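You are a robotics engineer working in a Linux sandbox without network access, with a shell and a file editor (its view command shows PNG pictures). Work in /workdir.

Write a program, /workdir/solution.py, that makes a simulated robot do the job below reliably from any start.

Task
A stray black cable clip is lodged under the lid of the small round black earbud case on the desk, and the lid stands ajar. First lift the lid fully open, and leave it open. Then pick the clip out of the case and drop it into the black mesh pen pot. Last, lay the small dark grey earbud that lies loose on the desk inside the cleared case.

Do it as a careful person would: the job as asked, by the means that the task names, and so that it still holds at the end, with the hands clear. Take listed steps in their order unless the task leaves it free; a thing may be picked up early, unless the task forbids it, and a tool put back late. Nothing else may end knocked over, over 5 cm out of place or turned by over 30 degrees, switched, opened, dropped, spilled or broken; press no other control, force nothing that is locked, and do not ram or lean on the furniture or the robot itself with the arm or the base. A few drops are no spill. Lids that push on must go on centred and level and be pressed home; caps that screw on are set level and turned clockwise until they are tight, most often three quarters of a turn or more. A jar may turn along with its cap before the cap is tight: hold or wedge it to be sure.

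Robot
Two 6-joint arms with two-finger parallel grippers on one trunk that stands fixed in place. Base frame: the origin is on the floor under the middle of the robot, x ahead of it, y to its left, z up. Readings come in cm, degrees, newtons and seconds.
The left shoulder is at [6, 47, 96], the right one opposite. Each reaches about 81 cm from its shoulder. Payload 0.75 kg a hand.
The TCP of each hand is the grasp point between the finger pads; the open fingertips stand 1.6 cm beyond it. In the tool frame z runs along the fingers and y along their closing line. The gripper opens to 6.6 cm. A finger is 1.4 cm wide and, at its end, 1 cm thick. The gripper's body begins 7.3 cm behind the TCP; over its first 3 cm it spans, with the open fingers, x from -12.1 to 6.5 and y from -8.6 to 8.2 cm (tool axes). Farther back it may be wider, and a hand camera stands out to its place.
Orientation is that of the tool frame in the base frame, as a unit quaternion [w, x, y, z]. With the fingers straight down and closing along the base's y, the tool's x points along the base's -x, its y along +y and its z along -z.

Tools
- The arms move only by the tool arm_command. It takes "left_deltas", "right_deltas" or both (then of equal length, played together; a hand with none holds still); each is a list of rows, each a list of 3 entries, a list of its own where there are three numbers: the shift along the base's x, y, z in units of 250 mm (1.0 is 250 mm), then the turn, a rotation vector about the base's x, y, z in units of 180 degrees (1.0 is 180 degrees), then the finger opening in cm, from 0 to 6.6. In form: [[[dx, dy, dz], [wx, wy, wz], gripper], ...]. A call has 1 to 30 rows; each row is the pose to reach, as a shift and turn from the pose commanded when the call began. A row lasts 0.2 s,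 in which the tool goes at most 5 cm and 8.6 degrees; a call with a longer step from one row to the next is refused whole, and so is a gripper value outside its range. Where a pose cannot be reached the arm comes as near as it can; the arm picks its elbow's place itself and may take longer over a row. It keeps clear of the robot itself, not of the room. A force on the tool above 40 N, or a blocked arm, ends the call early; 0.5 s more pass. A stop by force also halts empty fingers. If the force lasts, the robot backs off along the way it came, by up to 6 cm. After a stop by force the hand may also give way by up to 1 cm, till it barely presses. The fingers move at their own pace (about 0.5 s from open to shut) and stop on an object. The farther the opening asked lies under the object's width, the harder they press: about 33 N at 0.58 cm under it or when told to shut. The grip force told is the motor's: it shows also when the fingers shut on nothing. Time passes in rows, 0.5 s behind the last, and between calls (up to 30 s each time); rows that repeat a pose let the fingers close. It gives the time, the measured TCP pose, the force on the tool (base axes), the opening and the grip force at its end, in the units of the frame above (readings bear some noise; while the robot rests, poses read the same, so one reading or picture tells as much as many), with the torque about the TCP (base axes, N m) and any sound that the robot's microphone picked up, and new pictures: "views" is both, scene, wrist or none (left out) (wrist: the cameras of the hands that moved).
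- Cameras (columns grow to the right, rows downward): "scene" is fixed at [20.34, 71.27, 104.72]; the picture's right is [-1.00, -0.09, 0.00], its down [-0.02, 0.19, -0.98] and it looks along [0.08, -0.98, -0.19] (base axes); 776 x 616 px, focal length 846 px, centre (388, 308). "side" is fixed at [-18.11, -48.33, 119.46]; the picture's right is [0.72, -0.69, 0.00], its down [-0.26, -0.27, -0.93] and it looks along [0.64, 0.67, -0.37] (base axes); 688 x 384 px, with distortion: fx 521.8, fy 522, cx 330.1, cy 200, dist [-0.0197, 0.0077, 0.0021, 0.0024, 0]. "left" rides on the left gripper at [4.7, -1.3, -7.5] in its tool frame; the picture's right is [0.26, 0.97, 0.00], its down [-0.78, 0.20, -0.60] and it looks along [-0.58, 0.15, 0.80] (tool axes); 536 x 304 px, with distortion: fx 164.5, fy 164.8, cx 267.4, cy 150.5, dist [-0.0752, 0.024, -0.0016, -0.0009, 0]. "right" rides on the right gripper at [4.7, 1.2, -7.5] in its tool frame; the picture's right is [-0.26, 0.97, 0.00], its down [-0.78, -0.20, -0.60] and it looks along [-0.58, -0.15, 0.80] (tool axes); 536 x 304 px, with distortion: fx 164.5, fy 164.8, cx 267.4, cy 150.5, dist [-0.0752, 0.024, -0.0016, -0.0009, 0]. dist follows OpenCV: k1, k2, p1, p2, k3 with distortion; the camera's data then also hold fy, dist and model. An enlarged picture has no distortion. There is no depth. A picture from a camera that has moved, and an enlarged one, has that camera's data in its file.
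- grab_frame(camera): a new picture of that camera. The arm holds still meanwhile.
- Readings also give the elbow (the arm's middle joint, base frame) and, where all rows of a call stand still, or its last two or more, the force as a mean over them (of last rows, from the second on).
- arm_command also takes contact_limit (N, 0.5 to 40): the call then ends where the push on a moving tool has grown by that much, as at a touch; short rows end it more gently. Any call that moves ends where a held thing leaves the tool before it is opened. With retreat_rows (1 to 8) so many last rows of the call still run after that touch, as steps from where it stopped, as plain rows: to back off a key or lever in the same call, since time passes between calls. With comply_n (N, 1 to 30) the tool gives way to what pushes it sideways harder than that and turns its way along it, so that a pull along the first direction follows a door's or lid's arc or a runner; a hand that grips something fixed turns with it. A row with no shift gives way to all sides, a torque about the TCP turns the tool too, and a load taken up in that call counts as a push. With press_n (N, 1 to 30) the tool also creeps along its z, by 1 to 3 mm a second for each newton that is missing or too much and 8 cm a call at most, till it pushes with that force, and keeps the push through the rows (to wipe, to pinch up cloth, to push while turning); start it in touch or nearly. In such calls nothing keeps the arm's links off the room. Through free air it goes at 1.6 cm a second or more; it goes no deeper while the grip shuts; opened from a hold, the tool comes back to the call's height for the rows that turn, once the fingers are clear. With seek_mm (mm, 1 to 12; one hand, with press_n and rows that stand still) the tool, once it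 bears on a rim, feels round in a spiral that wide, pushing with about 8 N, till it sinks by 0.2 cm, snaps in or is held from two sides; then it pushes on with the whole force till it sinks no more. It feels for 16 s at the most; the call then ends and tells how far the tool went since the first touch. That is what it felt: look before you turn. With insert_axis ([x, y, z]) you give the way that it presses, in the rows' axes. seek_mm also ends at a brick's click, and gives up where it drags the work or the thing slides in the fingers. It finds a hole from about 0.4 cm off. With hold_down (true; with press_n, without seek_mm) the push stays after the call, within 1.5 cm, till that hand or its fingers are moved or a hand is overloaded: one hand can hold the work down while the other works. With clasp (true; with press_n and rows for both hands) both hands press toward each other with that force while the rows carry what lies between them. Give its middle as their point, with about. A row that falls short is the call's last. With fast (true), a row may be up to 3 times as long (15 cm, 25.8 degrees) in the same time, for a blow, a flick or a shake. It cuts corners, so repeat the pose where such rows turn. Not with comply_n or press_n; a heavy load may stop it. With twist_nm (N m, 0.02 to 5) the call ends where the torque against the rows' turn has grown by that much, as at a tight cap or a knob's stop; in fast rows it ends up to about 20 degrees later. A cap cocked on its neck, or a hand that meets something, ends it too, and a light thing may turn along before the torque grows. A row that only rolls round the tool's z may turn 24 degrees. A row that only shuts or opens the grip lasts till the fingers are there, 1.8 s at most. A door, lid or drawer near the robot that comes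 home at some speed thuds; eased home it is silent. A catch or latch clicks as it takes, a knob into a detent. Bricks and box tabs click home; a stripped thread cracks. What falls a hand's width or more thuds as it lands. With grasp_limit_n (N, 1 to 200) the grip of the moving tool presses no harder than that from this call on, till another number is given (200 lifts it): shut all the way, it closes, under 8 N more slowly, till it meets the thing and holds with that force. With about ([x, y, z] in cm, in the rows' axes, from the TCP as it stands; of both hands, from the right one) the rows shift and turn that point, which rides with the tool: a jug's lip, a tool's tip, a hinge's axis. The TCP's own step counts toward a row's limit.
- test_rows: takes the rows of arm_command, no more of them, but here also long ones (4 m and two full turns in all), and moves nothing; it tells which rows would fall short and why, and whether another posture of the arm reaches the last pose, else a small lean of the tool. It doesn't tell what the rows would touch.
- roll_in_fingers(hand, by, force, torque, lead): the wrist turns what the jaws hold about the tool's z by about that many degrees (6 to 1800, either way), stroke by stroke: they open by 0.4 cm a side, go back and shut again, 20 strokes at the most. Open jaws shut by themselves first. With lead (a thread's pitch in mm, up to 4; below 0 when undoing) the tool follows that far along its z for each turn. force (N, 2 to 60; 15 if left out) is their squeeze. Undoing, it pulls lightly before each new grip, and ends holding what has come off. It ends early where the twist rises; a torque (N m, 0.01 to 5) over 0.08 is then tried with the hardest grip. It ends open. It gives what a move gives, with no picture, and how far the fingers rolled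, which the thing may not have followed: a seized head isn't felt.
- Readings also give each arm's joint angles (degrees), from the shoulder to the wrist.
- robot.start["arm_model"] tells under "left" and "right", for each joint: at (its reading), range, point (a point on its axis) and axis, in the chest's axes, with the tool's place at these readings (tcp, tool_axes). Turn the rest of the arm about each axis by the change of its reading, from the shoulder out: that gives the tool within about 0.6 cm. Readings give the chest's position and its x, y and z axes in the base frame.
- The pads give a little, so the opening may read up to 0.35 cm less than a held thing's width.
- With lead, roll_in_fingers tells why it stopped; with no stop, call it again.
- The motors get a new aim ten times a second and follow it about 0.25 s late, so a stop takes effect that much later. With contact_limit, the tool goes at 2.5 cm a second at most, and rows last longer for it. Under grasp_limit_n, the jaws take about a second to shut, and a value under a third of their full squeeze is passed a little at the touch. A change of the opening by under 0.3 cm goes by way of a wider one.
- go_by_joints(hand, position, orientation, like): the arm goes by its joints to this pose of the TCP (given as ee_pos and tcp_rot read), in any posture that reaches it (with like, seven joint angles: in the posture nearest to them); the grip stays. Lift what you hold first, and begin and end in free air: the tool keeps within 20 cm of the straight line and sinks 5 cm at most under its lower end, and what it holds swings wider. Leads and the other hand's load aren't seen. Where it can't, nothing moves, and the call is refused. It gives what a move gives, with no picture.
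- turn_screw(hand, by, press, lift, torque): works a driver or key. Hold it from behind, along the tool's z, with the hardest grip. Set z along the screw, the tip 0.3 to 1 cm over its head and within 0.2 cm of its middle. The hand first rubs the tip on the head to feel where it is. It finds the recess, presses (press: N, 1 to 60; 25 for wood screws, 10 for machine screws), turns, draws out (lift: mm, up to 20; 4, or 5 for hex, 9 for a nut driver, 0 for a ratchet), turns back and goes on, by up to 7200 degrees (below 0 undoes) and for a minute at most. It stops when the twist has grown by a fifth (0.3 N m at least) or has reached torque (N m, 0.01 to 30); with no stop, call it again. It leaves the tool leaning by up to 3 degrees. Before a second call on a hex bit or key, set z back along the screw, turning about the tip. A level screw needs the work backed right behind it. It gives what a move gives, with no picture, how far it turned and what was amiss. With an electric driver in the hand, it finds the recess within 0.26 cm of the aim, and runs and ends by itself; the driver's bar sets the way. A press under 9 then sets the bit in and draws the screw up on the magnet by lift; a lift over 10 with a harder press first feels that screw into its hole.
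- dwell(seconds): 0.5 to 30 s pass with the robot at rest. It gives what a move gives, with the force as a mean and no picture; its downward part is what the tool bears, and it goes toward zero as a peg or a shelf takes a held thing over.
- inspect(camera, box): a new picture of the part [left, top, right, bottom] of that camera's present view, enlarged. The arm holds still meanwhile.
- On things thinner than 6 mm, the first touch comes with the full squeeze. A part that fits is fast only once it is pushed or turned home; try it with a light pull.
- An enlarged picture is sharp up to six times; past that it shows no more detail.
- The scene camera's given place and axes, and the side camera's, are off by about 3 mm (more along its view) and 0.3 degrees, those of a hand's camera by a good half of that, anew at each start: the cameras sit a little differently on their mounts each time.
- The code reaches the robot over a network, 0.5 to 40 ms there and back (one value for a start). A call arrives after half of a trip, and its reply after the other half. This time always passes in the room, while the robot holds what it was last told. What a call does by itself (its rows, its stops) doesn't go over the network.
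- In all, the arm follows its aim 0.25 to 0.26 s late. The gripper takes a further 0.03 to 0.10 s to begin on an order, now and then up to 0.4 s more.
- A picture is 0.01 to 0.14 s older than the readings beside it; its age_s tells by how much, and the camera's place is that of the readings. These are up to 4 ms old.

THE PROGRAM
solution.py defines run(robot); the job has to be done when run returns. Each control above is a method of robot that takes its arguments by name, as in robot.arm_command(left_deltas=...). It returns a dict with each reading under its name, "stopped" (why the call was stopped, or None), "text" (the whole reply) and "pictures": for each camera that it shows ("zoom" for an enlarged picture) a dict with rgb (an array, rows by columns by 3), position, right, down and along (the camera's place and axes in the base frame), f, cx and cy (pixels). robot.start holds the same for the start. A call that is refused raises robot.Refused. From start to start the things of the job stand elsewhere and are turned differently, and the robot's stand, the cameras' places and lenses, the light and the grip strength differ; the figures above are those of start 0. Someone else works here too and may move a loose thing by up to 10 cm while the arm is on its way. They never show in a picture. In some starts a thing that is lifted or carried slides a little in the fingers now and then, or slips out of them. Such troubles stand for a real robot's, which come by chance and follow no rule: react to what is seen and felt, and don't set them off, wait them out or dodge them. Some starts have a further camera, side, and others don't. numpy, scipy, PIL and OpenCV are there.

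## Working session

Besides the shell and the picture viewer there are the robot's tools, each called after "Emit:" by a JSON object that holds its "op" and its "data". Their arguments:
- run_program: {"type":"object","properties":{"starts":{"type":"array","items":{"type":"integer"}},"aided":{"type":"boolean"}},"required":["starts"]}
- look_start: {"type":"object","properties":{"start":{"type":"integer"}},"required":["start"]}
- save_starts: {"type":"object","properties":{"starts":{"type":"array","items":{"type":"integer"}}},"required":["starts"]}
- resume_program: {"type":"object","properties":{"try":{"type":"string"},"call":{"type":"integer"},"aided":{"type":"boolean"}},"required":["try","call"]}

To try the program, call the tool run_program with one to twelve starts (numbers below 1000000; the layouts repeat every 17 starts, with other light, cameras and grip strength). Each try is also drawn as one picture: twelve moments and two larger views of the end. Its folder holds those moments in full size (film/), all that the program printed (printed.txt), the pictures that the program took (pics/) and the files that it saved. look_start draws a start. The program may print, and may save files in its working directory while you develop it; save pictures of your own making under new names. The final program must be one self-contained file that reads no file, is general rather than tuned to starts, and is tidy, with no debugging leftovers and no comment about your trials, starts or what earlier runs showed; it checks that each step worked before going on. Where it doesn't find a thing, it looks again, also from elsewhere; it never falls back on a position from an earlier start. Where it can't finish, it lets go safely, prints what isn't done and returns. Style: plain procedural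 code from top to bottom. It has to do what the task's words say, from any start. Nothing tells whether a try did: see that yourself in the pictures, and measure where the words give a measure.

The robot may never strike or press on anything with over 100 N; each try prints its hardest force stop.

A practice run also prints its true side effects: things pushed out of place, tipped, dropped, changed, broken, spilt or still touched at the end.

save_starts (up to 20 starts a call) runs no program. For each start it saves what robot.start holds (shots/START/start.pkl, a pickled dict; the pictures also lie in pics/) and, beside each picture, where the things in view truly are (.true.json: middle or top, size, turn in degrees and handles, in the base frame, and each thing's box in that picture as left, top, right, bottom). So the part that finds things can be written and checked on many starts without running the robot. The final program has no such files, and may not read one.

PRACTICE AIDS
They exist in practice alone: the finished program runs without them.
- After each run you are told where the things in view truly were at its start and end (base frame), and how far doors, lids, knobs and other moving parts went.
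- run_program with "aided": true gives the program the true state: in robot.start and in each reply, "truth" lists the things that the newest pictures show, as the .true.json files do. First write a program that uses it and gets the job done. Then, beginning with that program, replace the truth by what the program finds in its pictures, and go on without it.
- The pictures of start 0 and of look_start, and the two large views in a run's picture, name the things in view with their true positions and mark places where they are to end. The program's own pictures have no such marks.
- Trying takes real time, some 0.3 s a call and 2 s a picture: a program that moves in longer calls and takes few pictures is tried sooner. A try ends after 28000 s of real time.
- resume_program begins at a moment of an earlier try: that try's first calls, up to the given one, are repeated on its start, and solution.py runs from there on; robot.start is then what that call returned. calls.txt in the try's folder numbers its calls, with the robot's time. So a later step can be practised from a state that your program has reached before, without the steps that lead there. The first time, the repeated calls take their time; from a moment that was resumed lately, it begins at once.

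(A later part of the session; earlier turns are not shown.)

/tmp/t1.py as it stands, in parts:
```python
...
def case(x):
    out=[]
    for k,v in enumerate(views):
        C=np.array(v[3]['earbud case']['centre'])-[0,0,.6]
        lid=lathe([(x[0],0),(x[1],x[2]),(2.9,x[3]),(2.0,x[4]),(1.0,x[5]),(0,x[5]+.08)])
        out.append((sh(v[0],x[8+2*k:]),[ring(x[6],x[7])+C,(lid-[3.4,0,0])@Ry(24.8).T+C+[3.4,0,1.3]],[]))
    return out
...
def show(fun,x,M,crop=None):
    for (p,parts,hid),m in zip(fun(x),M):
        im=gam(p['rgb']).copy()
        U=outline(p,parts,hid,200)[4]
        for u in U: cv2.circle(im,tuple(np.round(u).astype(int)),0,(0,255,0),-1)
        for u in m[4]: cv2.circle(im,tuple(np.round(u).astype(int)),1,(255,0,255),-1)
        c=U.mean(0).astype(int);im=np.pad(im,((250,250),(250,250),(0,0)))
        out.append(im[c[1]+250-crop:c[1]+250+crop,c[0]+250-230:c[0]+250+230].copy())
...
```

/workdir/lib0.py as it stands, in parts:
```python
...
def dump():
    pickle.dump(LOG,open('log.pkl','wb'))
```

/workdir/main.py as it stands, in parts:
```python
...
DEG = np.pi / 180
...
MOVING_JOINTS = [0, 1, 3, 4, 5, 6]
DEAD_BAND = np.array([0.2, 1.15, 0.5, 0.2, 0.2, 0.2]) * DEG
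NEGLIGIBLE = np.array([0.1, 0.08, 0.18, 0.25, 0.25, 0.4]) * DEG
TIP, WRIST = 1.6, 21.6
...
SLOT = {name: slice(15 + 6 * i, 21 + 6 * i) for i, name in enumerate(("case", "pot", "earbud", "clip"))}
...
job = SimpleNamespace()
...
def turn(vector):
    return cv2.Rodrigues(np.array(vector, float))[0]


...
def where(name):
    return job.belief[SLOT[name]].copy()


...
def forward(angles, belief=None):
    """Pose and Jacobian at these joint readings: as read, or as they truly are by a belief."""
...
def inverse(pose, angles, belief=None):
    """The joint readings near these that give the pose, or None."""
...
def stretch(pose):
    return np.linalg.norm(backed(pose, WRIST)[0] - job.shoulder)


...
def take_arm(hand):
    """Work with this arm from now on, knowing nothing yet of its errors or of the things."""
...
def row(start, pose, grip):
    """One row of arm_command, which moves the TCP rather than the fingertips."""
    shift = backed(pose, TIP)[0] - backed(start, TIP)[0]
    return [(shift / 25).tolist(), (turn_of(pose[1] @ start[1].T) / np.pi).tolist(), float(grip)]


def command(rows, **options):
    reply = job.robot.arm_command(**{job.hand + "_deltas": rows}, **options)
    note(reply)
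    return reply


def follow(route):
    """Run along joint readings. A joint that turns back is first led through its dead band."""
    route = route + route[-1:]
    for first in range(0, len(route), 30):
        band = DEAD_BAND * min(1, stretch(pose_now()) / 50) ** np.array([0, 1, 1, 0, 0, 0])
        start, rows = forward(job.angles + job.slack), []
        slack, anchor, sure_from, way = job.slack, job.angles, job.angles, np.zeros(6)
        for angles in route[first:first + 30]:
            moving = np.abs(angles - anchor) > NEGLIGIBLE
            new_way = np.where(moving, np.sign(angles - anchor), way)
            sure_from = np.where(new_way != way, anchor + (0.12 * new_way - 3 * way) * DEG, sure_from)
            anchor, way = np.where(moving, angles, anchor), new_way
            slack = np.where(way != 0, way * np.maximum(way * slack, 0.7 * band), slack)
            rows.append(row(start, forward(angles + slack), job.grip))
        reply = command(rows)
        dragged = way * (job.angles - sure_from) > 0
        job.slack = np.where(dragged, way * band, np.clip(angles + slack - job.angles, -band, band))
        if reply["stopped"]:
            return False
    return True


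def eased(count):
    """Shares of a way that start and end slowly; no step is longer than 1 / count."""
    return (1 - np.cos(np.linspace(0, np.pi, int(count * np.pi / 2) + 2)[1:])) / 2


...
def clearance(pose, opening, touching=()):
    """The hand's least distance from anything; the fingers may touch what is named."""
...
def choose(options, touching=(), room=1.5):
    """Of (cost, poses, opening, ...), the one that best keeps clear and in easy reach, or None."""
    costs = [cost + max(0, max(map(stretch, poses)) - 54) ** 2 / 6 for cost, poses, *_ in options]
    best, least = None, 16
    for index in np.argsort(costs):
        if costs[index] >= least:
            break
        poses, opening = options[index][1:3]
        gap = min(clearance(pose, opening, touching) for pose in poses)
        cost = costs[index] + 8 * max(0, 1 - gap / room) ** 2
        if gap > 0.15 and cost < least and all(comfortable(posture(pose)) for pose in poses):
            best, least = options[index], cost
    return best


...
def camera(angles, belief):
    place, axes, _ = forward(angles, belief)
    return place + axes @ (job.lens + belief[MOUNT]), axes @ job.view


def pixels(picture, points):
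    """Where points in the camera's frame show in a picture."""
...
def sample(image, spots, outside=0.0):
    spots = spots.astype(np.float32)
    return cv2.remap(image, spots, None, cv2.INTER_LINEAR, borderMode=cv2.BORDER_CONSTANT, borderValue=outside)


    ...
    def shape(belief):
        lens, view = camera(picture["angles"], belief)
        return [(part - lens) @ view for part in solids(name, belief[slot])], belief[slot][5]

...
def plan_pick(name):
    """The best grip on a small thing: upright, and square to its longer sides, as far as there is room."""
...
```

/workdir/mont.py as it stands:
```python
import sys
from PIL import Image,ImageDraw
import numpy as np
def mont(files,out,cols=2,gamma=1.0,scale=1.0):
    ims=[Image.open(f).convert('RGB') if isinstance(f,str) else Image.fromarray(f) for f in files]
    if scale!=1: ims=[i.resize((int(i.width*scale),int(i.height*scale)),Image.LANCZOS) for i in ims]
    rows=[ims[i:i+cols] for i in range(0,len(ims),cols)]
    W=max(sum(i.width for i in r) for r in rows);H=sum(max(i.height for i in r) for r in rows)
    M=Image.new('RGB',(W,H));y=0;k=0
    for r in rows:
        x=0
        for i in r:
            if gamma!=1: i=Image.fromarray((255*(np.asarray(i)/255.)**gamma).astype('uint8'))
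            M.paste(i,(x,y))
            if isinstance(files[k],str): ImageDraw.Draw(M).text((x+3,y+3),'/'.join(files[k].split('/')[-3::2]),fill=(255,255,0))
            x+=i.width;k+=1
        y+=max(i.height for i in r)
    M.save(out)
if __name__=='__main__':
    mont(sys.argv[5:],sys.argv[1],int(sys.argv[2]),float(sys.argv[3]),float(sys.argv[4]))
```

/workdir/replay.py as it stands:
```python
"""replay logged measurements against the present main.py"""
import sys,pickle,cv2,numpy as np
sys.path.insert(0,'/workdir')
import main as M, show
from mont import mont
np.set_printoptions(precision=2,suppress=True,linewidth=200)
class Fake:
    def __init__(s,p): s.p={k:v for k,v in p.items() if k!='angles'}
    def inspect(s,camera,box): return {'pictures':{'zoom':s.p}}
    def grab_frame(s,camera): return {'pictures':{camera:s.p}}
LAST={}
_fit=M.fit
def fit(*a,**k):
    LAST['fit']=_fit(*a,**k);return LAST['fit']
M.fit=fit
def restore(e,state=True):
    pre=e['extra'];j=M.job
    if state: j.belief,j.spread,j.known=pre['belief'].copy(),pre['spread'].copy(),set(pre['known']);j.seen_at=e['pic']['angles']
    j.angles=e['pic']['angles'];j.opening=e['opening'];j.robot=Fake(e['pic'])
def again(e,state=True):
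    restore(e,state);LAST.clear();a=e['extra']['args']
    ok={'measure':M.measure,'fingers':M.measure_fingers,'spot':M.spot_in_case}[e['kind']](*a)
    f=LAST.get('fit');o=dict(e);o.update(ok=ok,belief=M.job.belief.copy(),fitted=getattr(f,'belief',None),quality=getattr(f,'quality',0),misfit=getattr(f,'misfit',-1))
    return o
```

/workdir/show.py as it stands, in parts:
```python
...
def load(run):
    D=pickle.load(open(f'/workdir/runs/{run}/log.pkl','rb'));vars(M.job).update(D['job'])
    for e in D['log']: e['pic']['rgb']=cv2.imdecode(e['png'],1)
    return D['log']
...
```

```bash
cd /workdir; python3 summ.py 012
```

```text
##### runs/012_start0
[  3    5.0] == find pot case earbud
[ 23   36.2] == push_lid
[ 23   36.2] choose ('cost 1.4 gap 1.27', (0, 0.17, 0.73))
[ 32   54.4] move True to [40.76 10.04 85.08] miss [ 0.19  0.   -0.6 ] rot 0.6 F [9.9, -15.7, -7.1] open 0.0 stretch 45.1
[ 35   60.5] == locate clip
[ 39   63.7] spot clip True 0.70 [38.88 10.94 76.1 ] -1 err [0.18 1.14] yaw -92.0
[ 39   63.7] == pick clip
[ 39   63.7] choose ('cost 0.5 gap 0.67', ((2.34), [(1.55), 0.0, 0.0, (2.34)]))
[ 44   75.4] spot clip True 0.61 [38.92 11.28 76.1 ] -1 err [0.22 1.48] yaw -92.0
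[ 47   78.1] spot clip True 0.59 [38.94 11.3  76.1 ] -0 err [0.24 1.5 ] yaw -92.0
[ 52   86.0] grip 0 -> 1.03 15.8
[ 53   88.3] move True to [39.05 11.23 79.8 ] miss [-0.07  0.12 -0.56] rot 0.9 F [-1.7, 1.8, -9.8] open 1.03 stretch 48.9
[ 53   88.3] == drop_in_pot
[ 55   99.1] travel True to [36.36 -7.16 93.76] miss [ 0.22 -0.11 -1.02] rot 1.0 F [-11.0, 25.3, -4.1] open 1.03 stretch 55.8 q [ 66.  42.  52. -19.  65.  43.]
[ 56   99.1] choose ('cost 3.2 gap 1.11', (2.03, (-60, 30, 0.5, 0)))
[ 57  103.7] travel True to [38.9 -7.  89.8] miss [-0.2   0.42 -1.98] rot 2.2 F [0.4, -1.7, -3.0] open 1.03 stretch 53.8 q [59. 42. 61.  1. 51. -1.]
[ 61  109.3]    TRUTH moved cable clip [39.6, -10.5, 85.1] -> [40.2, -11.5, 76.0] yaw 119.0 -60.0 tilt 180
[ 65  118.8] travel True to [37.06 11.59 86.14] miss [-0.16  0.15  0.91] rot 1.2 F [9.3, -11.4, -4.9] open 6.58 stretch 45.6 q [53. 24. 90. -8. 60. 43.]
[ 67  118.8] spot clip False 0.04 [38.94 11.3  76.1 ] -0 err [-1.26 22.8 ] yaw -60.0
[ 67  118.8] == pick earbud
[ 67  118.8] choose ('cost 3.0 gap 1.88', ((3.42), [(-0.10), 0.27, -0.12, (3.42)]))
[ 71  128.1]    TRUTH moved left earbud [31.0, -9.4, 75.6] -> [37.3, -4.4, 75.6] yaw -5.0 -1.0 tilt 0
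[ 72  128.1] measure earbud no score -0.07 q 0.23 misfit 1/1 at [31.67 -8.14]
[ 78  132.3] move True to [29.9  -7.09 82.49] miss [-0.02  0.09 -0.88] rot 0.7 F [6.3, -15.9, -5.7] open 3.47 stretch 54.6
[ 78  132.3] == locate earbud
[ 80  137.9] travel True to [37.06 11.55 86.14] miss [ 0.04 -0.37  1.  ] rot 1.1 F [12.4, -16.9, -1.7] open 6.57 stretch 45.9 q [51. 25. 89. -6. 60. 41.]
[ 82  137.9] spot earbud False 0.04 [31.66 -8.13 75.3 ] -5 err [-5.64 -3.73] yaw -1.0
[ 82  137.9] == find earbud
[ 84  137.9] == pick earbud
[ 84  137.9] choose ('cost 1.8 gap 1.65', ((3.02), [(4.69), 0.41, 0.0, (3.02)]))
[ 89  150.7] move True to [37.57 -1.97 78.79] miss [ 0.14 -0.01  0.58] rot 0.5 F [-12.2, 17.5, 4.2] open 3.07 stretch 51.3
[ 95  159.3] grip 0 -> 1.54 12.7
[ 96  161.6] move True to [37.26 -2.   78.8 ] miss [ 0.36  0.03 -0.62] rot 0.6 F [13.5, -19.4, -6.8] open 1.54 stretch 51.4
[ 96  161.6] == lay
[ 96  161.6] choose ('cost 0.0 gap 1.06', (2.44, [0.0, 0.41, 0, 2.44]))
[107  183.2] move True to [37.66 11.12 79.65] miss [-0.14  0.16 -0.59] rot 0.5 F [10.1, -13.3, -9.4] open 2.42 stretch 42.6
[107  183.2] == locate earbud
[111  187.7] spot earbud True 0.57 [38.66 10.79 76.1 ] -81 err [-0.14  1.19] yaw 90.0
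[111  187.7] real time 293 cpu 25
##### runs/012_start1
[  3    5.9] == find pot case earbud
[ 25   38.1] == push_lid
[ 25   38.1] choose ('cost 2.2 gap 0.48', (0, 0.34, 0.73))
[ 37   63.5] == locate clip
[ 41   66.7] spot clip True 0.68 [38.42 13.41 76.1 ] 3 err [ 0.52 -1.09] yaw -87.0
[ 41   66.7] == pick clip
[ 41   66.7] choose ('cost 0.5 gap 0.67', ((2.35), [(4.75), 0.0, 0.0, (2.35)]))
[ 45   75.6] spot clip True 0.68 [38.35 13.28 76.1 ] 4 err [ 0.45 -1.22] yaw -87.0
[ 48   78.2] spot clip True 0.65 [38.33 13.2  76.1 ] 4 err [ 0.43 -1.3 ] yaw -87.0
[ 53   86.5] grip 0 -> 1.02 13.5
[ 54   88.9] == drop_in_pot
[ 55   94.5] travel True to [29.08 -2.5  94.95] miss [ 0.38 -0.17  0.96] rot 1.6 F [-4.4, 14.3, -6.5] open 1.02 stretch 56.1 q [ 69.  34.  58. -10.  80.  39.]
[ 56   94.5] choose ('cost 0.4 gap 0.76', (2.02, (-30, 10, 2, 0)))
[ 57   97.2] travel True to [29.78 -2.85 89.01] miss [-0.11  0.18 -1.02] rot 1.6 F [0.5, -3.7, 6.0] open 1.02 stretch 54.2 q [68. 38. 66. -9. 68. 40.]
[ 61  102.4]    TRUTH moved cable clip [30.1, -2.4, 83.4] -> [30.4, -2.6, 76.0] yaw -30.0 -30.0 tilt 0
[ 67  110.5] spot clip False 0.03 [38.33 13.2  76.1 ] 4 err [ 7.93 15.8 ] yaw -30.0
[ 67  110.5] == pick earbud
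[ 67  110.5] choose ('cost 0.8 gap 1.49', ((3.02), [(6.40), -0.27, 0.0, (3.02)]))
[ 77  126.5] grip 0 -> 1.55 13.3
[ 78  128.9] == lay
[ 78  128.9] choose ('cost 0.9 gap 0.97', (2.45, [2.61, -0.27, 0, 2.45]))
[ 90  160.7] == locate earbud
[ 96  178.2] spot earbud True 0.59 [37.83 13.38 76.1 ] 61 err [ 0.63 -0.72] yaw -121.0
[ 96  178.2] real time 299 cpu 20
##### runs/012_start10
[  3    4.3] == find pot case earbud
[ 30   46.1] == push_lid
[ 30   46.1] choose ('cost 1.4 gap 0.91', (0, -0.17, 0.73))
[ 42   72.2] == locate clip
[ 46   75.2] spot clip True 0.69 [39.97 28.12 76.1 ] -1 err [-0.63 -0.18] yaw -93.0
[ 46   75.2] == pick clip
[ 46   75.2] choose ('cost 0.5 gap 0.66', ((2.34), [(4.68), 0.0, 0.0, (2.34)]))
[ 51   84.9] spot clip True 0.63 [40.   27.95 76.1 ] -1 err [-0.6  -0.35] yaw -93.0
[ 54   87.5] spot clip True 0.59 [39.99 27.89 76.1 ] -1 err [-0.61 -0.41] yaw -93.0
[ 59   95.8] grip 0 -> 1.02 15.0
[ 60   98.2] move True to [40.16 27.83 79.77] miss [-0.3   0.12 -0.69] rot 1.0 F [-1.3, 1.1, -10.6] open 1.02 stretch 39.3
[ 60   98.2] == drop_in_pot
[ 62  104.7] choose ('cost 0.0 gap 1.00', (2.02, (-30, 0, 2, 0)))
[ 67  113.2]    TRUTH moved cable clip [35.5, 18.0, 83.3] -> [35.6, 18.0, 76.0] yaw -32.0 -30.0 tilt 0
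[ 73  119.9] spot clip False 0.04 [39.99 27.89 76.1 ] -1 err [4.39 9.89] yaw -30.0
[ 73  119.9] == pick earbud
[ 73  119.9] choose ('cost 0.6 gap 0.67', ((3.03), [(6.59), 0.13, 0.0, (3.03)]))
[ 83  137.3] grip 0 -> 1.52 12.6
[ 84  139.7] == lay
[ 84  139.7] choose ('cost 0.5 gap 0.66', (2.42, [-1.57, 0.13, 0, 2.42]))
[ 95  164.8] == locate earbud
[ 99  172.8] spot earbud True 0.60 [39.76 28.34 76.1 ] 12 err [-0.94 -0.16] yaw 178.0
[ 99  172.8] real time 293 cpu 25
##### runs/012_start3
[  3    5.5] == find pot case earbud
[ 29   43.2] == push_lid
[ 29   43.2] choose ('cost 0.0 gap 1.84', (0, 0.0, 0.94))
[ 41   69.7] == locate clip
[ 45   72.8] spot clip True 0.73 [45.09  9.34 76.1 ] -1 err [-0.31 -0.46] yaw -90.0
[ 45   72.8] == pick clip
[ 45   72.8] choose ('cost 1.9 gap 1.01', ((2.34), [(1.55), 0.0, -0.12, (2.34)]))
[ 50   84.3] spot clip True 0.61 [45.02  9.3  76.1 ] -1 err [-0.38 -0.5 ] yaw -90.0
[ 53   86.8] spot clip True 0.58 [45.06  9.35 76.1 ] -1 err [-0.34 -0.45] yaw -90.0
[ 58   94.9] grip 0 -> 1.02 13.6
[ 59   97.2] move True to [44.77  9.3  79.86] miss [-0.13  0.07 -0.67] rot 0.8 F [14.9, -12.5, -6.4] open 1.02 stretch 52.4
[ 59   97.2] == drop_in_pot
[ 62  107.6] choose ('cost 3.0 gap 1.10', (2.02, (-45, 30, 0.5, 0)))
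[ 63  110.6] travel True to [35.7  -7.13 89.8 ] miss [-0.05 -0.15  0.82] rot 1.3 F [-0.5, -3.2, 5.8] open 1.02 stretch 53.0 q [ 65.  34.  71. -13.  44.  26.]
[ 67  116.5]    TRUTH moved cable clip [37.5, -8.8, 84.8] -> [38.9, -9.8, 76.2] yaw 134.0 60.0 tilt 90
[ 73  124.8] spot clip False 0.04 [45.06  9.35 76.1 ] -1 err [ 6.16 19.15] yaw 60.0
[ 73  124.8] == pick earbud
[ 73  124.8] choose ('cost 3.2 gap 1.03', ((3.02), [(3.11), -0.27, 0.12, (3.02)]))
[ 85  151.8] grip 0 -> 1.53 13.3
[ 86  154.1] move True to [56.22  9.95 79.27] miss [-0.19 -0.17 -0.81] rot 0.7 F [19.6, -14.1, -6.9] open 1.53 stretch 56.3
[ 86  154.1] == lay
[ 86  154.1] choose ('cost 0.9 gap 0.98', (2.43, [-2.61, -0.27, 0, 2.43]))
[ 87  159.1] travel True to [43.76  8.68 83.1 ] miss [ 0.45 -0.16  1.01] rot 1.5 F [4.2, -4.8, 4.7] open 1.52 stretch 53.6 q [ 53.  40.  70. -19.  67. -93.]
[ 96  172.5] move True to [44.62  9.12 80.05] miss [-0.2   0.2  -0.93] rot 0.9 F [6.1, -5.8, -7.2] open 2.41 stretch 52.9
[ 96  172.5] == locate earbud
[101  185.4] spot earbud True 0.57 [44.77  9.62 76.1 ] -2 err [-1.13 -0.38] yaw -61.0
[101  185.4] real time 292 cpu 25
```

View /workdir/runs/012_start3/film.png

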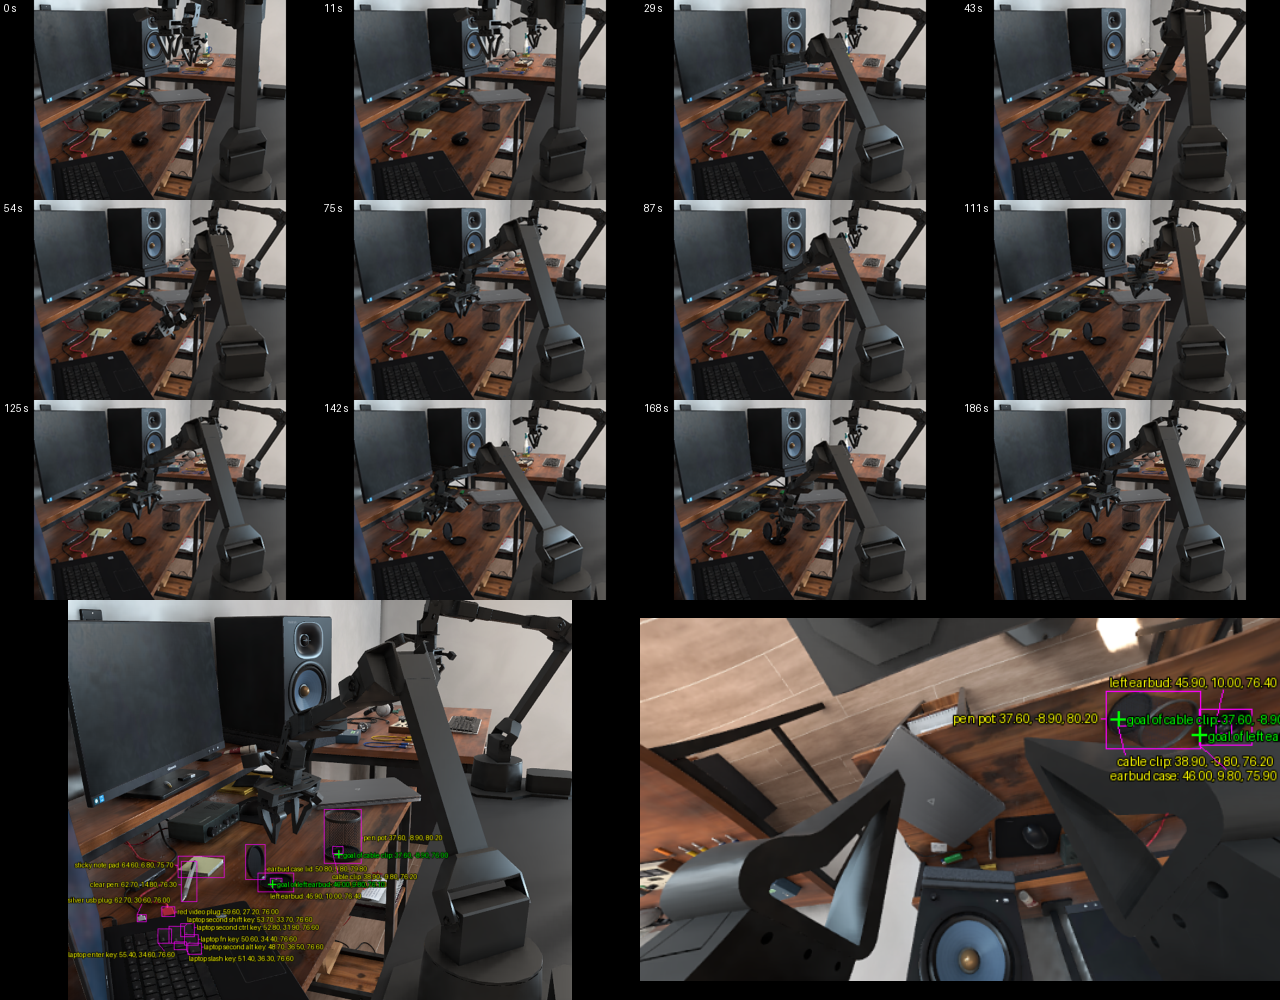

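```bash
cd /workdir; cat > /tmp/x.py <<'E'
import sys;sys.path.insert(0,'.')
from replay import *
import pickle
from scipy.optimize import least_squares
D=pickle.load(open('runs/012_start0/log.pkl','rb'));vars(M.job).update(D['job'])
S=D['servo']
def cmds(v,allrows=False):
    q=S[0][0][0];p,R,_=M.forward(q);p=p-M.TIP*R[:,2]+v[:3];R=M.turn(v[3:6])@R;out=[]
    for pre,rows,ang,op,st,F in S:
        qq=pre[0];rr=[]
        for r in (rows if allrows else rows[-1:]):
            p2=p+np.array(r[0])*25;R2=M.turn(np.array(r[1])*np.pi)@R
            qq=M.inverse((p2+M.TIP*R2[:,2],R2),qq if allrows else ang);rr.append(qq)
        p,R=p2,R2;out.append(np.array(rr))
    return out
A=np.array([s[2] for s in S])
f=lambda v:((np.array([c[-1] for c in cmds(v)])-A)/M.DEG)[:,[0,3,4,5]].ravel()
v=least_squares(f,np.zeros(6),diff_step=None,x_scale=[1,1,1,.02,.02,.02],method='lm',max_nfev=40,) .x if 0 else None
# linear fit
J=np.array([(f(np.eye(6)[i]*(.3 if i<3 else .01))-f(np.zeros(6)))/(.3 if i<3 else .01) for i in range(6)]).T
v=-np.linalg.lstsq(J,f(np.zeros(6)),rcond=None)[0];print(v,f(v).std())
C=cmds(v,True)
for k,(pre,rows,ang,op,st,F) in enumerate(S):
    nxt=S[k+1][0][1] if k+1<len(S) else np.zeros(6)
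    if 14<k<50: print(k,len(rows),'dq',((ang-pre[0])/M.DEG).round(1)[:3],'true',((C[k][-1]-ang)/M.DEG),'est',(nxt/M.DEG)[:3],round(M.stretch(M.forward(ang)),0),'sh cmd',((C[k][::max(1,len(rows)//6),1]-pre[0][1])/M.DEG).round(1))
E
python3 < /tmp/x.py | cut -c1-200
```

```text
[-0.07  0.05  0.65 -0.01 -0.01  0.  ] 0.225751712562224
15 20 dq [-11.5  -7.4  -1.9] true [-0.06 -2.37 -0.82  0.18  0.25 -0.05] est [-0.2  -1.04 -0.45] 47.0 sh cmd [-2.5 -3.1 -4.6 -6.6 -8.4 -9.5 -9.8]
16 3 dq [-0.  -0.1 -0. ] true [-0.05 -2.29 -0.81  0.19  0.22 -0.05] est [-0.2  -1.04 -0.45] 47.0 sh cmd [-2.4 -2.4 -2.4]
17 4 dq [ 0.   0.8 -0.5] true [ 0.41 -0.48 -0.62 -0.31 -0.17 -0.02] est [ 0.2   1.04 -0.45] 47.0 sh cmd [-2.3  0.3  0.3  0.3]
18 3 dq [ 0.1  0.  -0.1] true [ 0.33 -0.52 -0.53 -0.1   0.2  -0.02] est [ 0.2   1.04 -0.45] 47.0 sh cmd [-0.5 -0.5 -0.5]
19 30 dq [ -2.4  10.1 -12.5] true [-0.23 -0.37 -0.61  0.17 -0.11 -0.05] est [-0.2   1.05 -0.46] 51.0 sh cmd [-0.5 -0.1  1.3  3.4  5.8  8.2]
20 10 dq [-1.1  0.3 -0.2] true [-0.09 -0.27 -0.71 -0.02  0.07  0.29] est [-0.2   1.13 -0.49] 51.0 sh cmd [-2.4 -0.6 -0.4 -0.3 -0.1 -0.   0.   0.   0.   0. ]
21 7 dq [-0.   2.2  3.6] true [-0.03 -0.24  0.11 -0.08 -0.1   0.1 ] est [-0.14  1.15  0.5 ] 50.0 sh cmd [-0.2  0.2  0.8  1.3  1.8  2.   2. ]
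22 7 dq [0.  1.9 0.3] true [-0.04 -0.21  0.   -0.09 -0.2   0.23] est [-0.15  1.12  0.23] 50.0 sh cmd [-0.1  0.2  0.7  1.2  1.5  1.7  1.7]
23 4 dq [-0.   1.3  0. ] true [-0.   -0.45 -0.06 -0.13 -0.22  0.16] est [-0.11  1.12  0.1 ] 50.0 sh cmd [0.  0.6 0.8 0.8]
24 3 dq [ 0.   0.5 -0. ] true [ 0.03 -0.55 -0.08 -0.15 -0.46  0.07] est [-0.08  1.12  0.04] 50.0 sh cmd [-0.3 -0.1 -0.1]
25 2 dq [ 0.   0.1 -0. ] true [ 0.06 -0.32 -0.06 -0.07 -0.22 -0.12] est [-0.05  1.12  0.04] 50.0 sh cmd [-0.3 -0.3]
26 3 dq [0.  0.  0.2] true [ 0.04 -0.34 -0.21 -0.08  0.04 -0.12] est [-0.05  1.12  0.04] 50.0 sh cmd [-0.3 -0.3 -0.3]
27 9 dq [ 0.  -2.8 -1.1] true [ 0.01 -2.84 -0.61  0.1   0.14 -0.02] est [-0.08 -1.12 -0.49] 50.0 sh cmd [-2.3 -2.7 -3.3 -4.  -4.6 -5.2 -5.5 -5.7 -5.7]
28 30 dq [ 12.8   1.1 -20.8] true [ 0.02  0.03 -1.55  0.05  0.23 -0.49] est [ 0.2   0.08 -0.49] 55.0 sh cmd [-3.8 -4.6 -2.5 -1.8 -0.9  0.1]
29 18 dq [ 5.9  1.8 -6.6] true [ 0.19 -0.57 -0.68 -0.12  0.06 -0.12] est [ 0.2  -0.72 -0.5 ] 57.0 sh cmd [-1.5  0.5  0.8  1.   1.2  1.2]
30 16 dq [-7.6  0.2  8.7] true [-0.14 -2.2  -0.1   0.27 -0.32 -0.29] est [-0.2  -1.15  0.5 ] 55.0 sh cmd [-0.6 -0.6 -0.9 -1.2 -1.6 -1.8 -2.  -2. ]
31 6 dq [ 0.   5.2 -5.9] true [-0.1  -0.59 -0.59  0.26 -0.37 -0.26] est [-0.16  1.15 -0.5 ] 56.0 sh cmd [0.1 1.3 2.8 4.1 4.6 4.6]
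32 6 dq [-0.   3.1 -2.9] true [ 0.01 -0.27 -1.18 -0.07 -0.07  0.03] est [-0.05  1.15 -0.5 ] 57.0 sh cmd [-0.3  0.6  1.6  2.5  2.9  2.9]
33 3 dq [-0. -0.  0.] true [ 0.02 -0.26 -1.18 -0.07 -0.07  0.03] est [-0.05  1.15 -0.5 ] 57.0 sh cmd [-0.3 -0.3 -0.3]
34 8 dq [ -0.1 -12.3  10.2] true [ 0.07 -2.88 -0.19 -0.12  0.51  0.24] est [-0.   -1.15  0.5 ] 55.0 sh cmd [ -2.8  -4.8  -7.5 -10.4 -12.9 -14.6 -15.2 -15.2]
35 3 dq [ 0. -0.  0.] true [ 0.04 -2.86 -0.22 -0.13  0.57  0.24] est [-0.   -1.15  0.5 ] 55.0 sh cmd [-2.9 -2.9 -2.9]
36 21 dq [ -6.2 -14.3  27.8] true [-0.06 -2.45 -0.08 -0.24  0.26  0.13] est [-0.2  -1.15  0.5 ] 47.0 sh cmd [ -2.9  -3.8  -6.4  -9.9 -13.3 -15.8 -16.7]
37 3 dq [-0.1 -0.1  0.2] true [-0.01 -2.31 -0.25 -0.21  0.26  0.13] est [-0.2  -1.15  0.5 ] 47.0 sh cmd [-2.4 -2.4 -2.4]
38 18 dq [ 17.7  25.1 -33.5] true [ 0.23 -0.56 -0.66 -0.19 -0.04  0.37] est [ 0.2   1.04 -0.45] 56.0 sh cmd [-2.3  1.9  8.2 15.9 22.2 24.6]
39 7 dq [-0.5  3.7 -1. ] true [-0.19 -0.24 -1.11  0.17  0.02  0.36] est [-0.2   1.15 -0.5 ] 56.0 sh cmd [-0.3  0.4  1.4  2.4  3.1  3.4  3.4]
40 9 dq [ 0.7 -3.6  2. ] true [ 0.17 -2.91 -0.55  0.11  0.63  0.12] est [ 0.2  -1.15  0.5 ] 56.0 sh cmd [-2.2 -2.8 -3.5 -4.4 -5.2 -5.9 -6.4 -6.5 -6.5]
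41 3 dq [-0.  -0.1  0. ] true [ 0.18 -2.8  -0.56 -0.19  0.57  0.12] est [ 0.2  -1.15  0.5 ] 56.0 sh cmd [-2.9 -2.9 -2.9]
42 18 dq [-18.9 -23.9  31. ] true [-0.22 -2.34 -0.09  0.12 -0.07 -0.29] est [-0.2  -1.15  0.5 ] 47.0 sh cmd [ -2.8  -5.  -10.9 -18.1 -24.  -26.2]
43 3 dq [-0.  -0.1  0.1] true [-0.19 -2.22 -0.24  0.09 -0.01 -0.29] est [-0.2  -1.15  0.5 ] 47.0 sh cmd [-2.3 -2.3 -2.3]
44 30 dq [ -1.1  17.4 -16.5] true [-0.17 -0.36 -0.84  0.26  0.02 -0.25] est [-0.2   1.05 -0.46] 52.0 sh cmd [-2.2  0.8  4.1  8.6 13.1 16.2]
45 2 dq [ 0.6 -0.1  1.2] true [ 0.14 -2.75 -0.27 -0.09  0.11  0.11] est [ 0.2  -1.15  0.5 ] 52.0 sh cmd [-2.9 -2.9]
46 6 dq [ 1.5  4.2 -4.2] true [ 0.24 -0.49 -0.44  0.13 -0.66  0.21] est [ 0.2   1.15 -0.5 ] 53.0 sh cmd [-0.5  0.7  2.1  3.3  3.8  3.8]
47 9 dq [ 0.7  2.9 -1.1] true [ 0.1  -0.27 -0.98  0.33  0.07  0.26] est [ 0.2   1.15 -0.5 ] 53.0 sh cmd [-0.4 -0.   0.5  1.   1.6  2.2  2.5  2.6  2.6]
48 4 dq [ 0.1  1.5 -1.1] true [ 0.11 -0.04 -1.65  0.08  0.67  0.05] est [ 0.2   1.15 -0.5 ] 53.0 sh cmd [0.2 1.  1.5 1.5]
49 3 dq [ 0.2  1.5 -2.2] true [ 0.04 -0.34 -0.93  0.07  0.15 -0.1 ] est [ 0.2   1.15 -0.5 ] 54.0 sh cmd [0.5 1.1 1.1]
```

```bash
cd /workdir; cat > /tmp/x.py <<'E'
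import sys;sys.path.insert(0,'.')
from replay import *
import pickle
runs=['011_start5','012_start0','012_start1','012_start3','012_start10']
data=[]
for run in runs:
    D=pickle.load(open(f'runs/{run}/log.pkl','rb'));vars(M.job).update(D['job']);S=D['servo']
    def cmds(v):
        q=S[0][0][0];p,R,_=M.forward(q);p=p-M.TIP*R[:,2]+v[:3];R=M.turn(v[3:6])@R;out=[]
        for pre,rows,ang,op,st,F in S:
            rr=[]
            for r in (rows[max(0,len(rows)-7)],rows[-1]):
                p2=p+np.array(r[0])*25;R2=M.turn(np.array(r[1])*np.pi)@R
                rr.append(M.inverse((p2+M.TIP*R2[:,2],R2),ang))
            p,R=p2,R2;out.append(rr)
        return np.array(out)
    A=np.array([s[2] for s in S]);C=cmds(np.zeros(6));s0=(C[:,1]-A)/M.DEG
    J=np.stack([((cmds(np.eye(6)[i]*h)[:,1]-A)/M.DEG-s0)/h for i,h in enumerate([.3]*3+[.01]*3)],-1)
    dq=(A-np.array([s[0][0] for s in S]))/M.DEG;last=(C[:,1]-C[:,0])/M.DEG
    way=np.where((abs(dq)>.5)&(abs(last)>.3)&(dq*last>0),np.sign(dq),0)
    G=[]
    for a in A:
        p,R,Jc=M.forward(a);G.append([Jc[2]+np.cross(Jc[3:].T,-c*R[:,2])[:,2] for c in (0,21.6)])
    data.append((s0,J,way,np.array(G),A))
pickle.dump(data,open('/tmp/sv.pkl','wb'))
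E
python3 < /tmp/x.py; cat > /tmp/y.py <<'E'
import pickle,numpy as np
np.set_printoptions(precision=3,suppress=True,linewidth=200)
data=pickle.load(open('/tmp/sv.pkl','rb'));n=len(data)
for c in (10,14,18,21.6):
  for const in (0,1):
    X,Y,jj=[],[],[]
    for r,(s0,J,way,G,A) in enumerate(data):
        g=(G[:,0]+(G[:,1]-G[:,0])*c/21.6)/50
        for k in range(len(s0)):
            for j in range(6):
                if way[k,j]:
                    x=np.zeros(6*n+24);x[6*r:6*r+6]=-J[k,j];o=6*n+4*j
                    x[o:o+4]=const*(j in (1,2)),g[k,j],way[k,j],way[k,j]*abs(g[k,j]);X.append(x);Y.append(s0[k,j]);jj.append(j)
    X,Y,jj=map(np.array,(X,Y,jj));w=np.linalg.solve(X.T@X+1e-3*np.eye(X.shape[1]),X.T@Y);res=Y-X@w
    print(c,const,res.std().round(3),[res[jj==j].std().round(2) for j in range(6)])
    if c in(14,): print(w[:6*n].reshape(n,6));print(w[6*n:].reshape(6,4))
E
python3 < /tmp/y.py
```

```text
10 0 0.202 [np.float64(0.09), np.float64(0.15), np.float64(0.22), np.float64(0.25), np.float64(0.21), np.float64(0.25)]
10 1 0.202 [np.float64(0.09), np.float64(0.15), np.float64(0.22), np.float64(0.25), np.float64(0.21), np.float64(0.25)]
14 0 0.202 [np.float64(0.09), np.float64(0.14), np.float64(0.22), np.float64(0.25), np.float64(0.21), np.float64(0.25)]
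[[ 0.01  -0.075  0.691 -0.008 -0.019  0.   ]
 [-0.045  0.033  0.653 -0.014 -0.013  0.002]
 [-0.083  0.002  0.542 -0.012 -0.014  0.   ]
 [-0.039  0.145  0.682 -0.014 -0.011  0.   ]
 [ 0.058 -0.048  0.312 -0.003 -0.012 -0.   ]]
[[ 0.     0.     0.176  0.   ]
 [ 0.     1.433  0.404  0.757]
 [ 0.     0.798  0.147  0.512]
 [ 0.     2.586  0.123  1.067]
 [ 0.     1.866  0.18   0.329]
 [ 0.    -0.144  0.193 -0.212]]
14 1 0.202 [np.float64(0.09), np.float64(0.14), np.float64(0.22), np.float64(0.25), np.float64(0.21), np.float64(0.25)]
[[ 0.015 -0.076  0.68  -0.008 -0.019  0.   ]
 [-0.041  0.033  0.646 -0.014 -0.013  0.002]
 [-0.079 -0.006  0.533 -0.012 -0.015  0.   ]
 [-0.038  0.143  0.677 -0.014 -0.011  0.   ]
 [ 0.071 -0.059  0.299 -0.003 -0.012 -0.   ]]
[[ 0.     0.     0.176  0.   ]
 [ 0.176  1.6    0.383  0.784]
 [-0.114  0.614  0.121  0.563]
 [ 0.     2.654  0.123  1.067]
 [ 0.     1.907  0.18   0.339]
 [ 0.    -0.142  0.193 -0.209]]
18 0 0.203 [np.float64(0.09), np.float64(0.14), np.float64(0.22), np.float64(0.25), np.float64(0.21), np.float64(0.25)]
18 1 0.202 [np.float64(0.09), np.float64(0.14), np.float64(0.22), np.float64(0.25), np.float64(0.21), np.float64(0.25)]
21.6 0 0.208 [np.float64(0.09), np.float64(0.15), np.float64(0.23), np.float64(0.26), np.float64(0.22), np.float64(0.25)]
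21.6 1 0.208 [np.float64(0.09), np.float64(0.15), np.float64(0.23), np.float64(0.26), np.float64(0.22), np.float64(0.25)]
```

```bash
cd /workdir; python3 - <<'E'
s=open('main.py').read()
def rep(a,b,n=1):
    global s
    assert s.count(a)==n,(a,s.count(a))
    s=s.replace(a,b)
rep('''DEAD_BAND = np.array([0.2, 1.15, 0.5, 0.2, 0.2, 0.2]) * DEG
''','''SAG_PER_CM = np.array([0, 0.029, 0.016, 0.05, 0.038, 0]) * DEG
DEAD_BAND = np.array([0.18, 0.4, 0.2, 0.12, 0.14, 0.19]) * DEG
''')
a=s.index('def follow(route):');b=s.index('def eased(count):')
s=s[:a]+'''def softness(angles):
    """How far each joint sags under the hand's weight, and its dead band to either side."""
    _, axes, jacobian = forward(angles)
    sag = SAG_PER_CM * (jacobian[2] + np.cross(jacobian[3:].T, -14 * axes[:, 2])[:, 2])
    return sag, DEAD_BAND + np.abs(sag) / 2


def commanded(angles, slack):
    """The pose to ask for so that the joints come to these readings; slack is -1 to 1 in the dead band."""
    sag, band = softness(angles)
    return forward(angles + sag + slack * band)


def follow(route):
    """Run along joint readings. A joint that turns back is first led through its dead band."""
    route = route + route[-1:]
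    for first in range(0, len(route), 30):
        start, rows = commanded(job.angles, job.slack), []
        slack, anchor, taut_from, way = job.slack, job.angles, job.angles, np.zeros(6)
        for angles in route[first:first + 30]:
            moving = np.abs(angles - anchor) > NEGLIGIBLE
            new_way = np.where(moving, np.sign(angles - anchor), way)
            taut_from = np.where(new_way != way, anchor + (0.12 * new_way - 3 * way) * DEG, taut_from)
            anchor, way = np.where(moving, angles, anchor), new_way
            slack = np.where(way != 0, way * np.maximum(way * slack, 0.8), slack)
            rows.append(row(start, commanded(angles, slack), job.grip))
        reply = command(rows)
        slack = np.clip(slack + (angles - job.angles) / softness(angles)[1], -1, 1)
        job.slack = np.where(way * (job.angles - taut_from) > 0, way, slack)
        if reply["stopped"]:
            return False
    return True


'''+s[b:]
rep('''            best, least = options[index], cost
''','''            best, least = (cost, *options[index][1:]), cost
''')
open('main.py','w').write(s)
E
cat > plan_test.py <<'E'
import sys;sys.path.insert(0,'.')
import numpy as np,time,main as M
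from tools_common import load
np.set_printoptions(precision=2,suppress=True,linewidth=200)
class R:
    def __init__(s,st): s.start=st
    def dwell(s,seconds): return s.start
def setup(n):
    st,T=load(n)[:2];M.job.robot=R(st);M.take_arm('left');return st,T
E
cat tools_common.py; cat > /tmp/x.py <<'E'
exec(open('plan_test.py').read())
import json,glob
for n in range(17):
    st,T=setup(n)
    print(n,{k:(v['centre'],v.get('yaw')) for k,v in T.items() if k in('earbud case','pen pot','left earbud')})
E
python3 < /tmp/x.py
```

```text
import pickle,json,glob,numpy as np
def load(s):
    st=pickle.load(open(f'shots/{s}/start.pkl','rb'))
    T={}
    for f in glob.glob(f'shots/{s}/pics/*.true.json'):
        cam=f.split('_')[-1].split('.')[0]
        for t in json.load(open(f))['things']:
            T.setdefault(t['name'],dict(t)).setdefault('boxes',{})[cam]=t.get('box')
    return st,T
0 {'pen pot': ([39.7, -10.9, 80.2], -82.0), 'left earbud': ([31.0, -9.4, 75.6], -5.0), 'earbud case': ([38.1, 10.0, 75.9], -90.0)}
1 {'pen pot': ([30.4, -2.6, 80.2], 157.0), 'left earbud': ([35.2, 6.1, 75.6], 97.0), 'earbud case': ([37.1, 15.0, 75.9], -90.0)}
2 {'pen pot': ([41.0, -12.1, 80.2], -163.0), 'left earbud': ([50.8, 5.4, 75.6], 160.0), 'earbud case': ([40.0, 4.5, 75.9], -90.0)}
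3 {'pen pot': ([37.6, -8.9, 80.2], -74.0), 'left earbud': ([56.7, 9.7, 75.6], -93.0), 'earbud case': ([45.0, 9.9, 75.9], -90.0)}
4 {'pen pot': ([40.1, 3.7, 80.2], -179.0), 'left earbud': ([52.5, 14.0, 75.6], -103.0), 'earbud case': ([44.9, 15.0, 75.9], -90.0)}
5 {'pen pot': ([41.7, -11.3, 80.2], 36.0), 'left earbud': ([42.1, 5.1, 75.6], -49.0), 'earbud case': ([45.0, 20.3, 75.9], -90.0)}
6 {'pen pot': ([37.6, -10.2, 80.2], 144.0), 'left earbud': ([56.6, 13.5, 75.6], 101.0), 'earbud case': ([45.0, 16.6, 75.9], -90.0)}
7 {'pen pot': ([45.9, 7.6, 80.2], 3.0), 'left earbud': ([55.2, 9.9, 75.6], 133.0), 'earbud case': ([45.0, 17.2, 75.9], -90.0)}
8 {'pen pot': ([38.8, -0.4, 80.2], 37.0), 'left earbud': ([50.4, 2.9, 75.6], -64.0), 'earbud case': ([45.0, 22.1, 75.9], -90.0)}
9 {'pen pot': ([39.7, -7.2, 80.2], 77.0), 'left earbud': ([50.2, 6.2, 75.6], 162.0), 'earbud case': ([40.0, 22.9, 75.9], -90.0)}
10 {'pen pot': ([36.1, 17.9, 80.2], 104.0), 'left earbud': ([28.4, 17.0, 75.6], -73.0), 'earbud case': ([40.0, 28.0, 75.9], -90.0)}
11 {'pen pot': ([50.6, -3.9, 80.2], 148.0), 'left earbud': ([35.0, 3.7, 75.6], 173.0), 'earbud case': ([45.0, 15.8, 75.9], -90.0)}
12 {'pen pot': ([39.6, -0.2, 80.2], -37.0), 'left earbud': ([47.2, 9.9, 75.6], 128.0), 'earbud case': ([45.0, 18.0, 75.9], -90.0)}
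13 {'pen pot': ([45.9, -2.4, 80.2], 38.0), 'left earbud': ([33.6, 15.3, 75.6], 136.0), 'earbud case': ([40.0, 16.6, 75.9], -90.0)}
14 {'pen pot': ([35.0, 8.0, 80.2], 101.0), 'left earbud': ([46.9, 25.9, 75.6], -1.0), 'earbud case': ([40.0, 26.0, 75.9], -90.0)}
15 {'pen pot': ([41.4, -5.1, 80.2], -78.0), 'left earbud': ([50.2, 3.6, 75.6], 0.0), 'earbud case': ([40.0, 20.4, 75.9], -90.0)}
16 {'pen pot': ([32.2, 1.8, 80.2], -119.0), 'left earbud': ([40.6, 18.5, 75.6], 77.0), 'earbud case': ([40.0, 33.0, 75.9], -90.0)}
```

```bash
cd /workdir; cat >> plan_test.py <<'E'
def world(case,pot,bud,yaw,lid):
    b=M.job.belief;M.job.known={'case','pot','earbud'}
    b[M.SLOT['case']]=*case[:2],75.3,0,lid*M.DEG,0;b[M.SLOT['pot']]=*pot[:2],75.3,0,0,0;b[M.SLOT['earbud']]=*bud[:2],75.3,yaw*M.DEG,0,0
def desc(p,touch=('desk',)):
    if p is None: return 'NONE'
    y,pi,si,o=p[3]
    return f"cost {p[0]:.1f} gap {min(M.clearance(q,o,touch) for q in p[1]):.1f} yaw {(y/M.DEG+180)%360-180:.0f} pitch {pi/M.DEG:.0f} side {si/M.DEG:.0f} open {o:.1f} str {max(map(M.stretch,p[1])):.1f}"
E
cat > /tmp/x.py <<'E'
exec(open('plan_test.py').read())
for n in range(17):
    st,T=setup(n);c,p,e=(np.array(T[k]['centre']) for k in ('earbud case','pen pot','left earbud'))
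    t=time.time();world(c,p,e,T['left earbud']['yaw'],25);a=desc(M.plan_pick('earbud'))
    world(c+[1,0,0],p,e,T['left earbud']['yaw'],100);b=desc(M.plan_pick('earbud'))
    print(n,a,'|',b,round(time.time()-t,1))
E
python3 < /tmp/x.py
```

```text
0 cost 4.3 gap 0.9 yaw 100 pitch -32 side 0 open 3.2 str 51.1 | cost 4.3 gap 0.9 yaw 100 pitch -32 side 0 open 3.2 str 51.1 0.5
1 cost 0.9 gap 1.5 yaw 7 pitch -16 side 0 open 3.0 str 54.8 | cost 0.9 gap 1.6 yaw 7 pitch -16 side 0 open 3.0 str 54.8 0.4
2 cost 2.2 gap 1.3 yaw -20 pitch 24 side 0 open 3.4 str 53.4 | cost 5.7 gap 0.8 yaw 85 pitch -40 side 0 open 3.2 str 54.0 0.7
3 cost 4.0 gap 1.0 yaw 162 pitch -24 side 0 open 3.2 str 55.0 | cost 10.6 gap 0.2 yaw 177 pitch -16 side 0 open 3.0 str 58.2 1.1
4 cost 1.5 gap 2.1 yaw 167 pitch -8 side 0 open 3.0 str 54.3 | NONE 1.6
5 cost 1.2 gap 5.4 yaw 41 pitch 0 side 0 open 3.0 str 55.9 | cost 1.2 gap 4.6 yaw 41 pitch 0 side 0 open 3.0 str 55.9 0.3
6 cost 2.4 gap 1.5 yaw -169 pitch -24 side 0 open 3.0 str 55.0 | cost 6.7 gap 0.6 yaw 161 pitch -16 side 0 open 3.4 str 55.2 0.8
7 cost 8.1 gap 0.7 yaw -137 pitch 0 side 7 open 3.0 str 59.0 | NONE 1.8
8 cost 5.3 gap 1.4 yaw -79 pitch 40 side 0 open 3.5 str 52.1 | cost 5.3 gap 1.4 yaw -79 pitch 40 side 0 open 3.5 str 52.1 0.5
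9 cost 1.8 gap 3.2 yaw -18 pitch 16 side 0 open 3.4 str 55.0 | cost 1.8 gap 3.2 yaw -18 pitch 16 side 0 open 3.4 str 55.0 0.3
10 cost 2.6 gap 0.6 yaw 17 pitch 8 side 0 open 3.0 str 37.1 | cost 2.6 gap 0.6 yaw 17 pitch 8 side 0 open 3.0 str 37.1 0.5
11 cost 0.8 gap 4.7 yaw 83 pitch 0 side 0 open 3.0 str 52.7 | cost 0.8 gap 4.7 yaw 83 pitch 0 side 0 open 3.0 str 52.7 0.3
12 cost 1.3 gap 1.1 yaw 38 pitch 0 side 0 open 3.0 str 56.0 | cost 1.2 gap 1.6 yaw 38 pitch 0 side 0 open 3.0 str 56.0 0.3
13 cost 1.0 gap 1.2 yaw 46 pitch 16 side 0 open 3.0 str 43.9 | cost 0.6 gap 1.5 yaw 46 pitch 0 side 0 open 3.0 str 42.8 0.3
14 cost 1.2 gap 2.4 yaw -1 pitch 0 side 0 open 3.4 str 46.7 | NONE 2.1
15 cost 2.6 gap 3.0 yaw 90 pitch -32 side 0 open 3.0 str 54.8 | cost 2.6 gap 2.6 yaw -90 pitch 32 side 0 open 3.0 str 54.8 0.3
16 cost 0.4 gap 5.6 yaw -13 pitch 0 side 0 open 3.0 str 45.5 | cost 0.4 gap 4.0 yaw -13 pitch 0 side 0 open 3.0 str 45.5 0.3
```

```bash
cd /workdir; cat > /tmp/x.py <<'E'
import sys;sys.path.insert(0,'.')
from replay import *
ims=[]
for run in ['011_start5','012_start0','012_start1','012_start3','012_start10']:
    L=show.load(run);P=[e for e in L if e['kind']=='measure' and e['name']=='pot' and e['n']>50 and e['ok']]
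    for e in P[-3:]:
        p=e['pic'];b=e['fitted'];lens,view=M.camera(p['angles'],b);th=b[M.SLOT['pot']]
        x,y=np.meshgrid(*[np.linspace(-4.4,4.4,221)]*2)
        spots=M.pixels(p,(np.dstack([th[0]+x,th[1]+y,0*x+75.8])-lens)@view)
        im=M.sample(p['rgb'],spots);im=(255*(im/255.)**.5).astype('uint8');ims.append(im)
        print(run,e['n'],round(e['quality'],2),end='; ')
mont(ims,'/tmp/a.png',6,1,1.1)
E
python3 < /tmp/x.py
```

```text
011_start5 61 0.39; 011_start5 63 0.42; 011_start5 68 0.59; 012_start0 56 0.86; 012_start0 58 0.94; 012_start0 63 0.92; 012_start1 56 0.93; 012_start1 58 0.98; 012_start1 63 1.0; 012_start3 62 0.86; 012_start3 64 0.87; 012_start3 69 0.95; 012_start10 62 0.93; 012_start10 64 1.0; 012_start10 69 1.0; 
```

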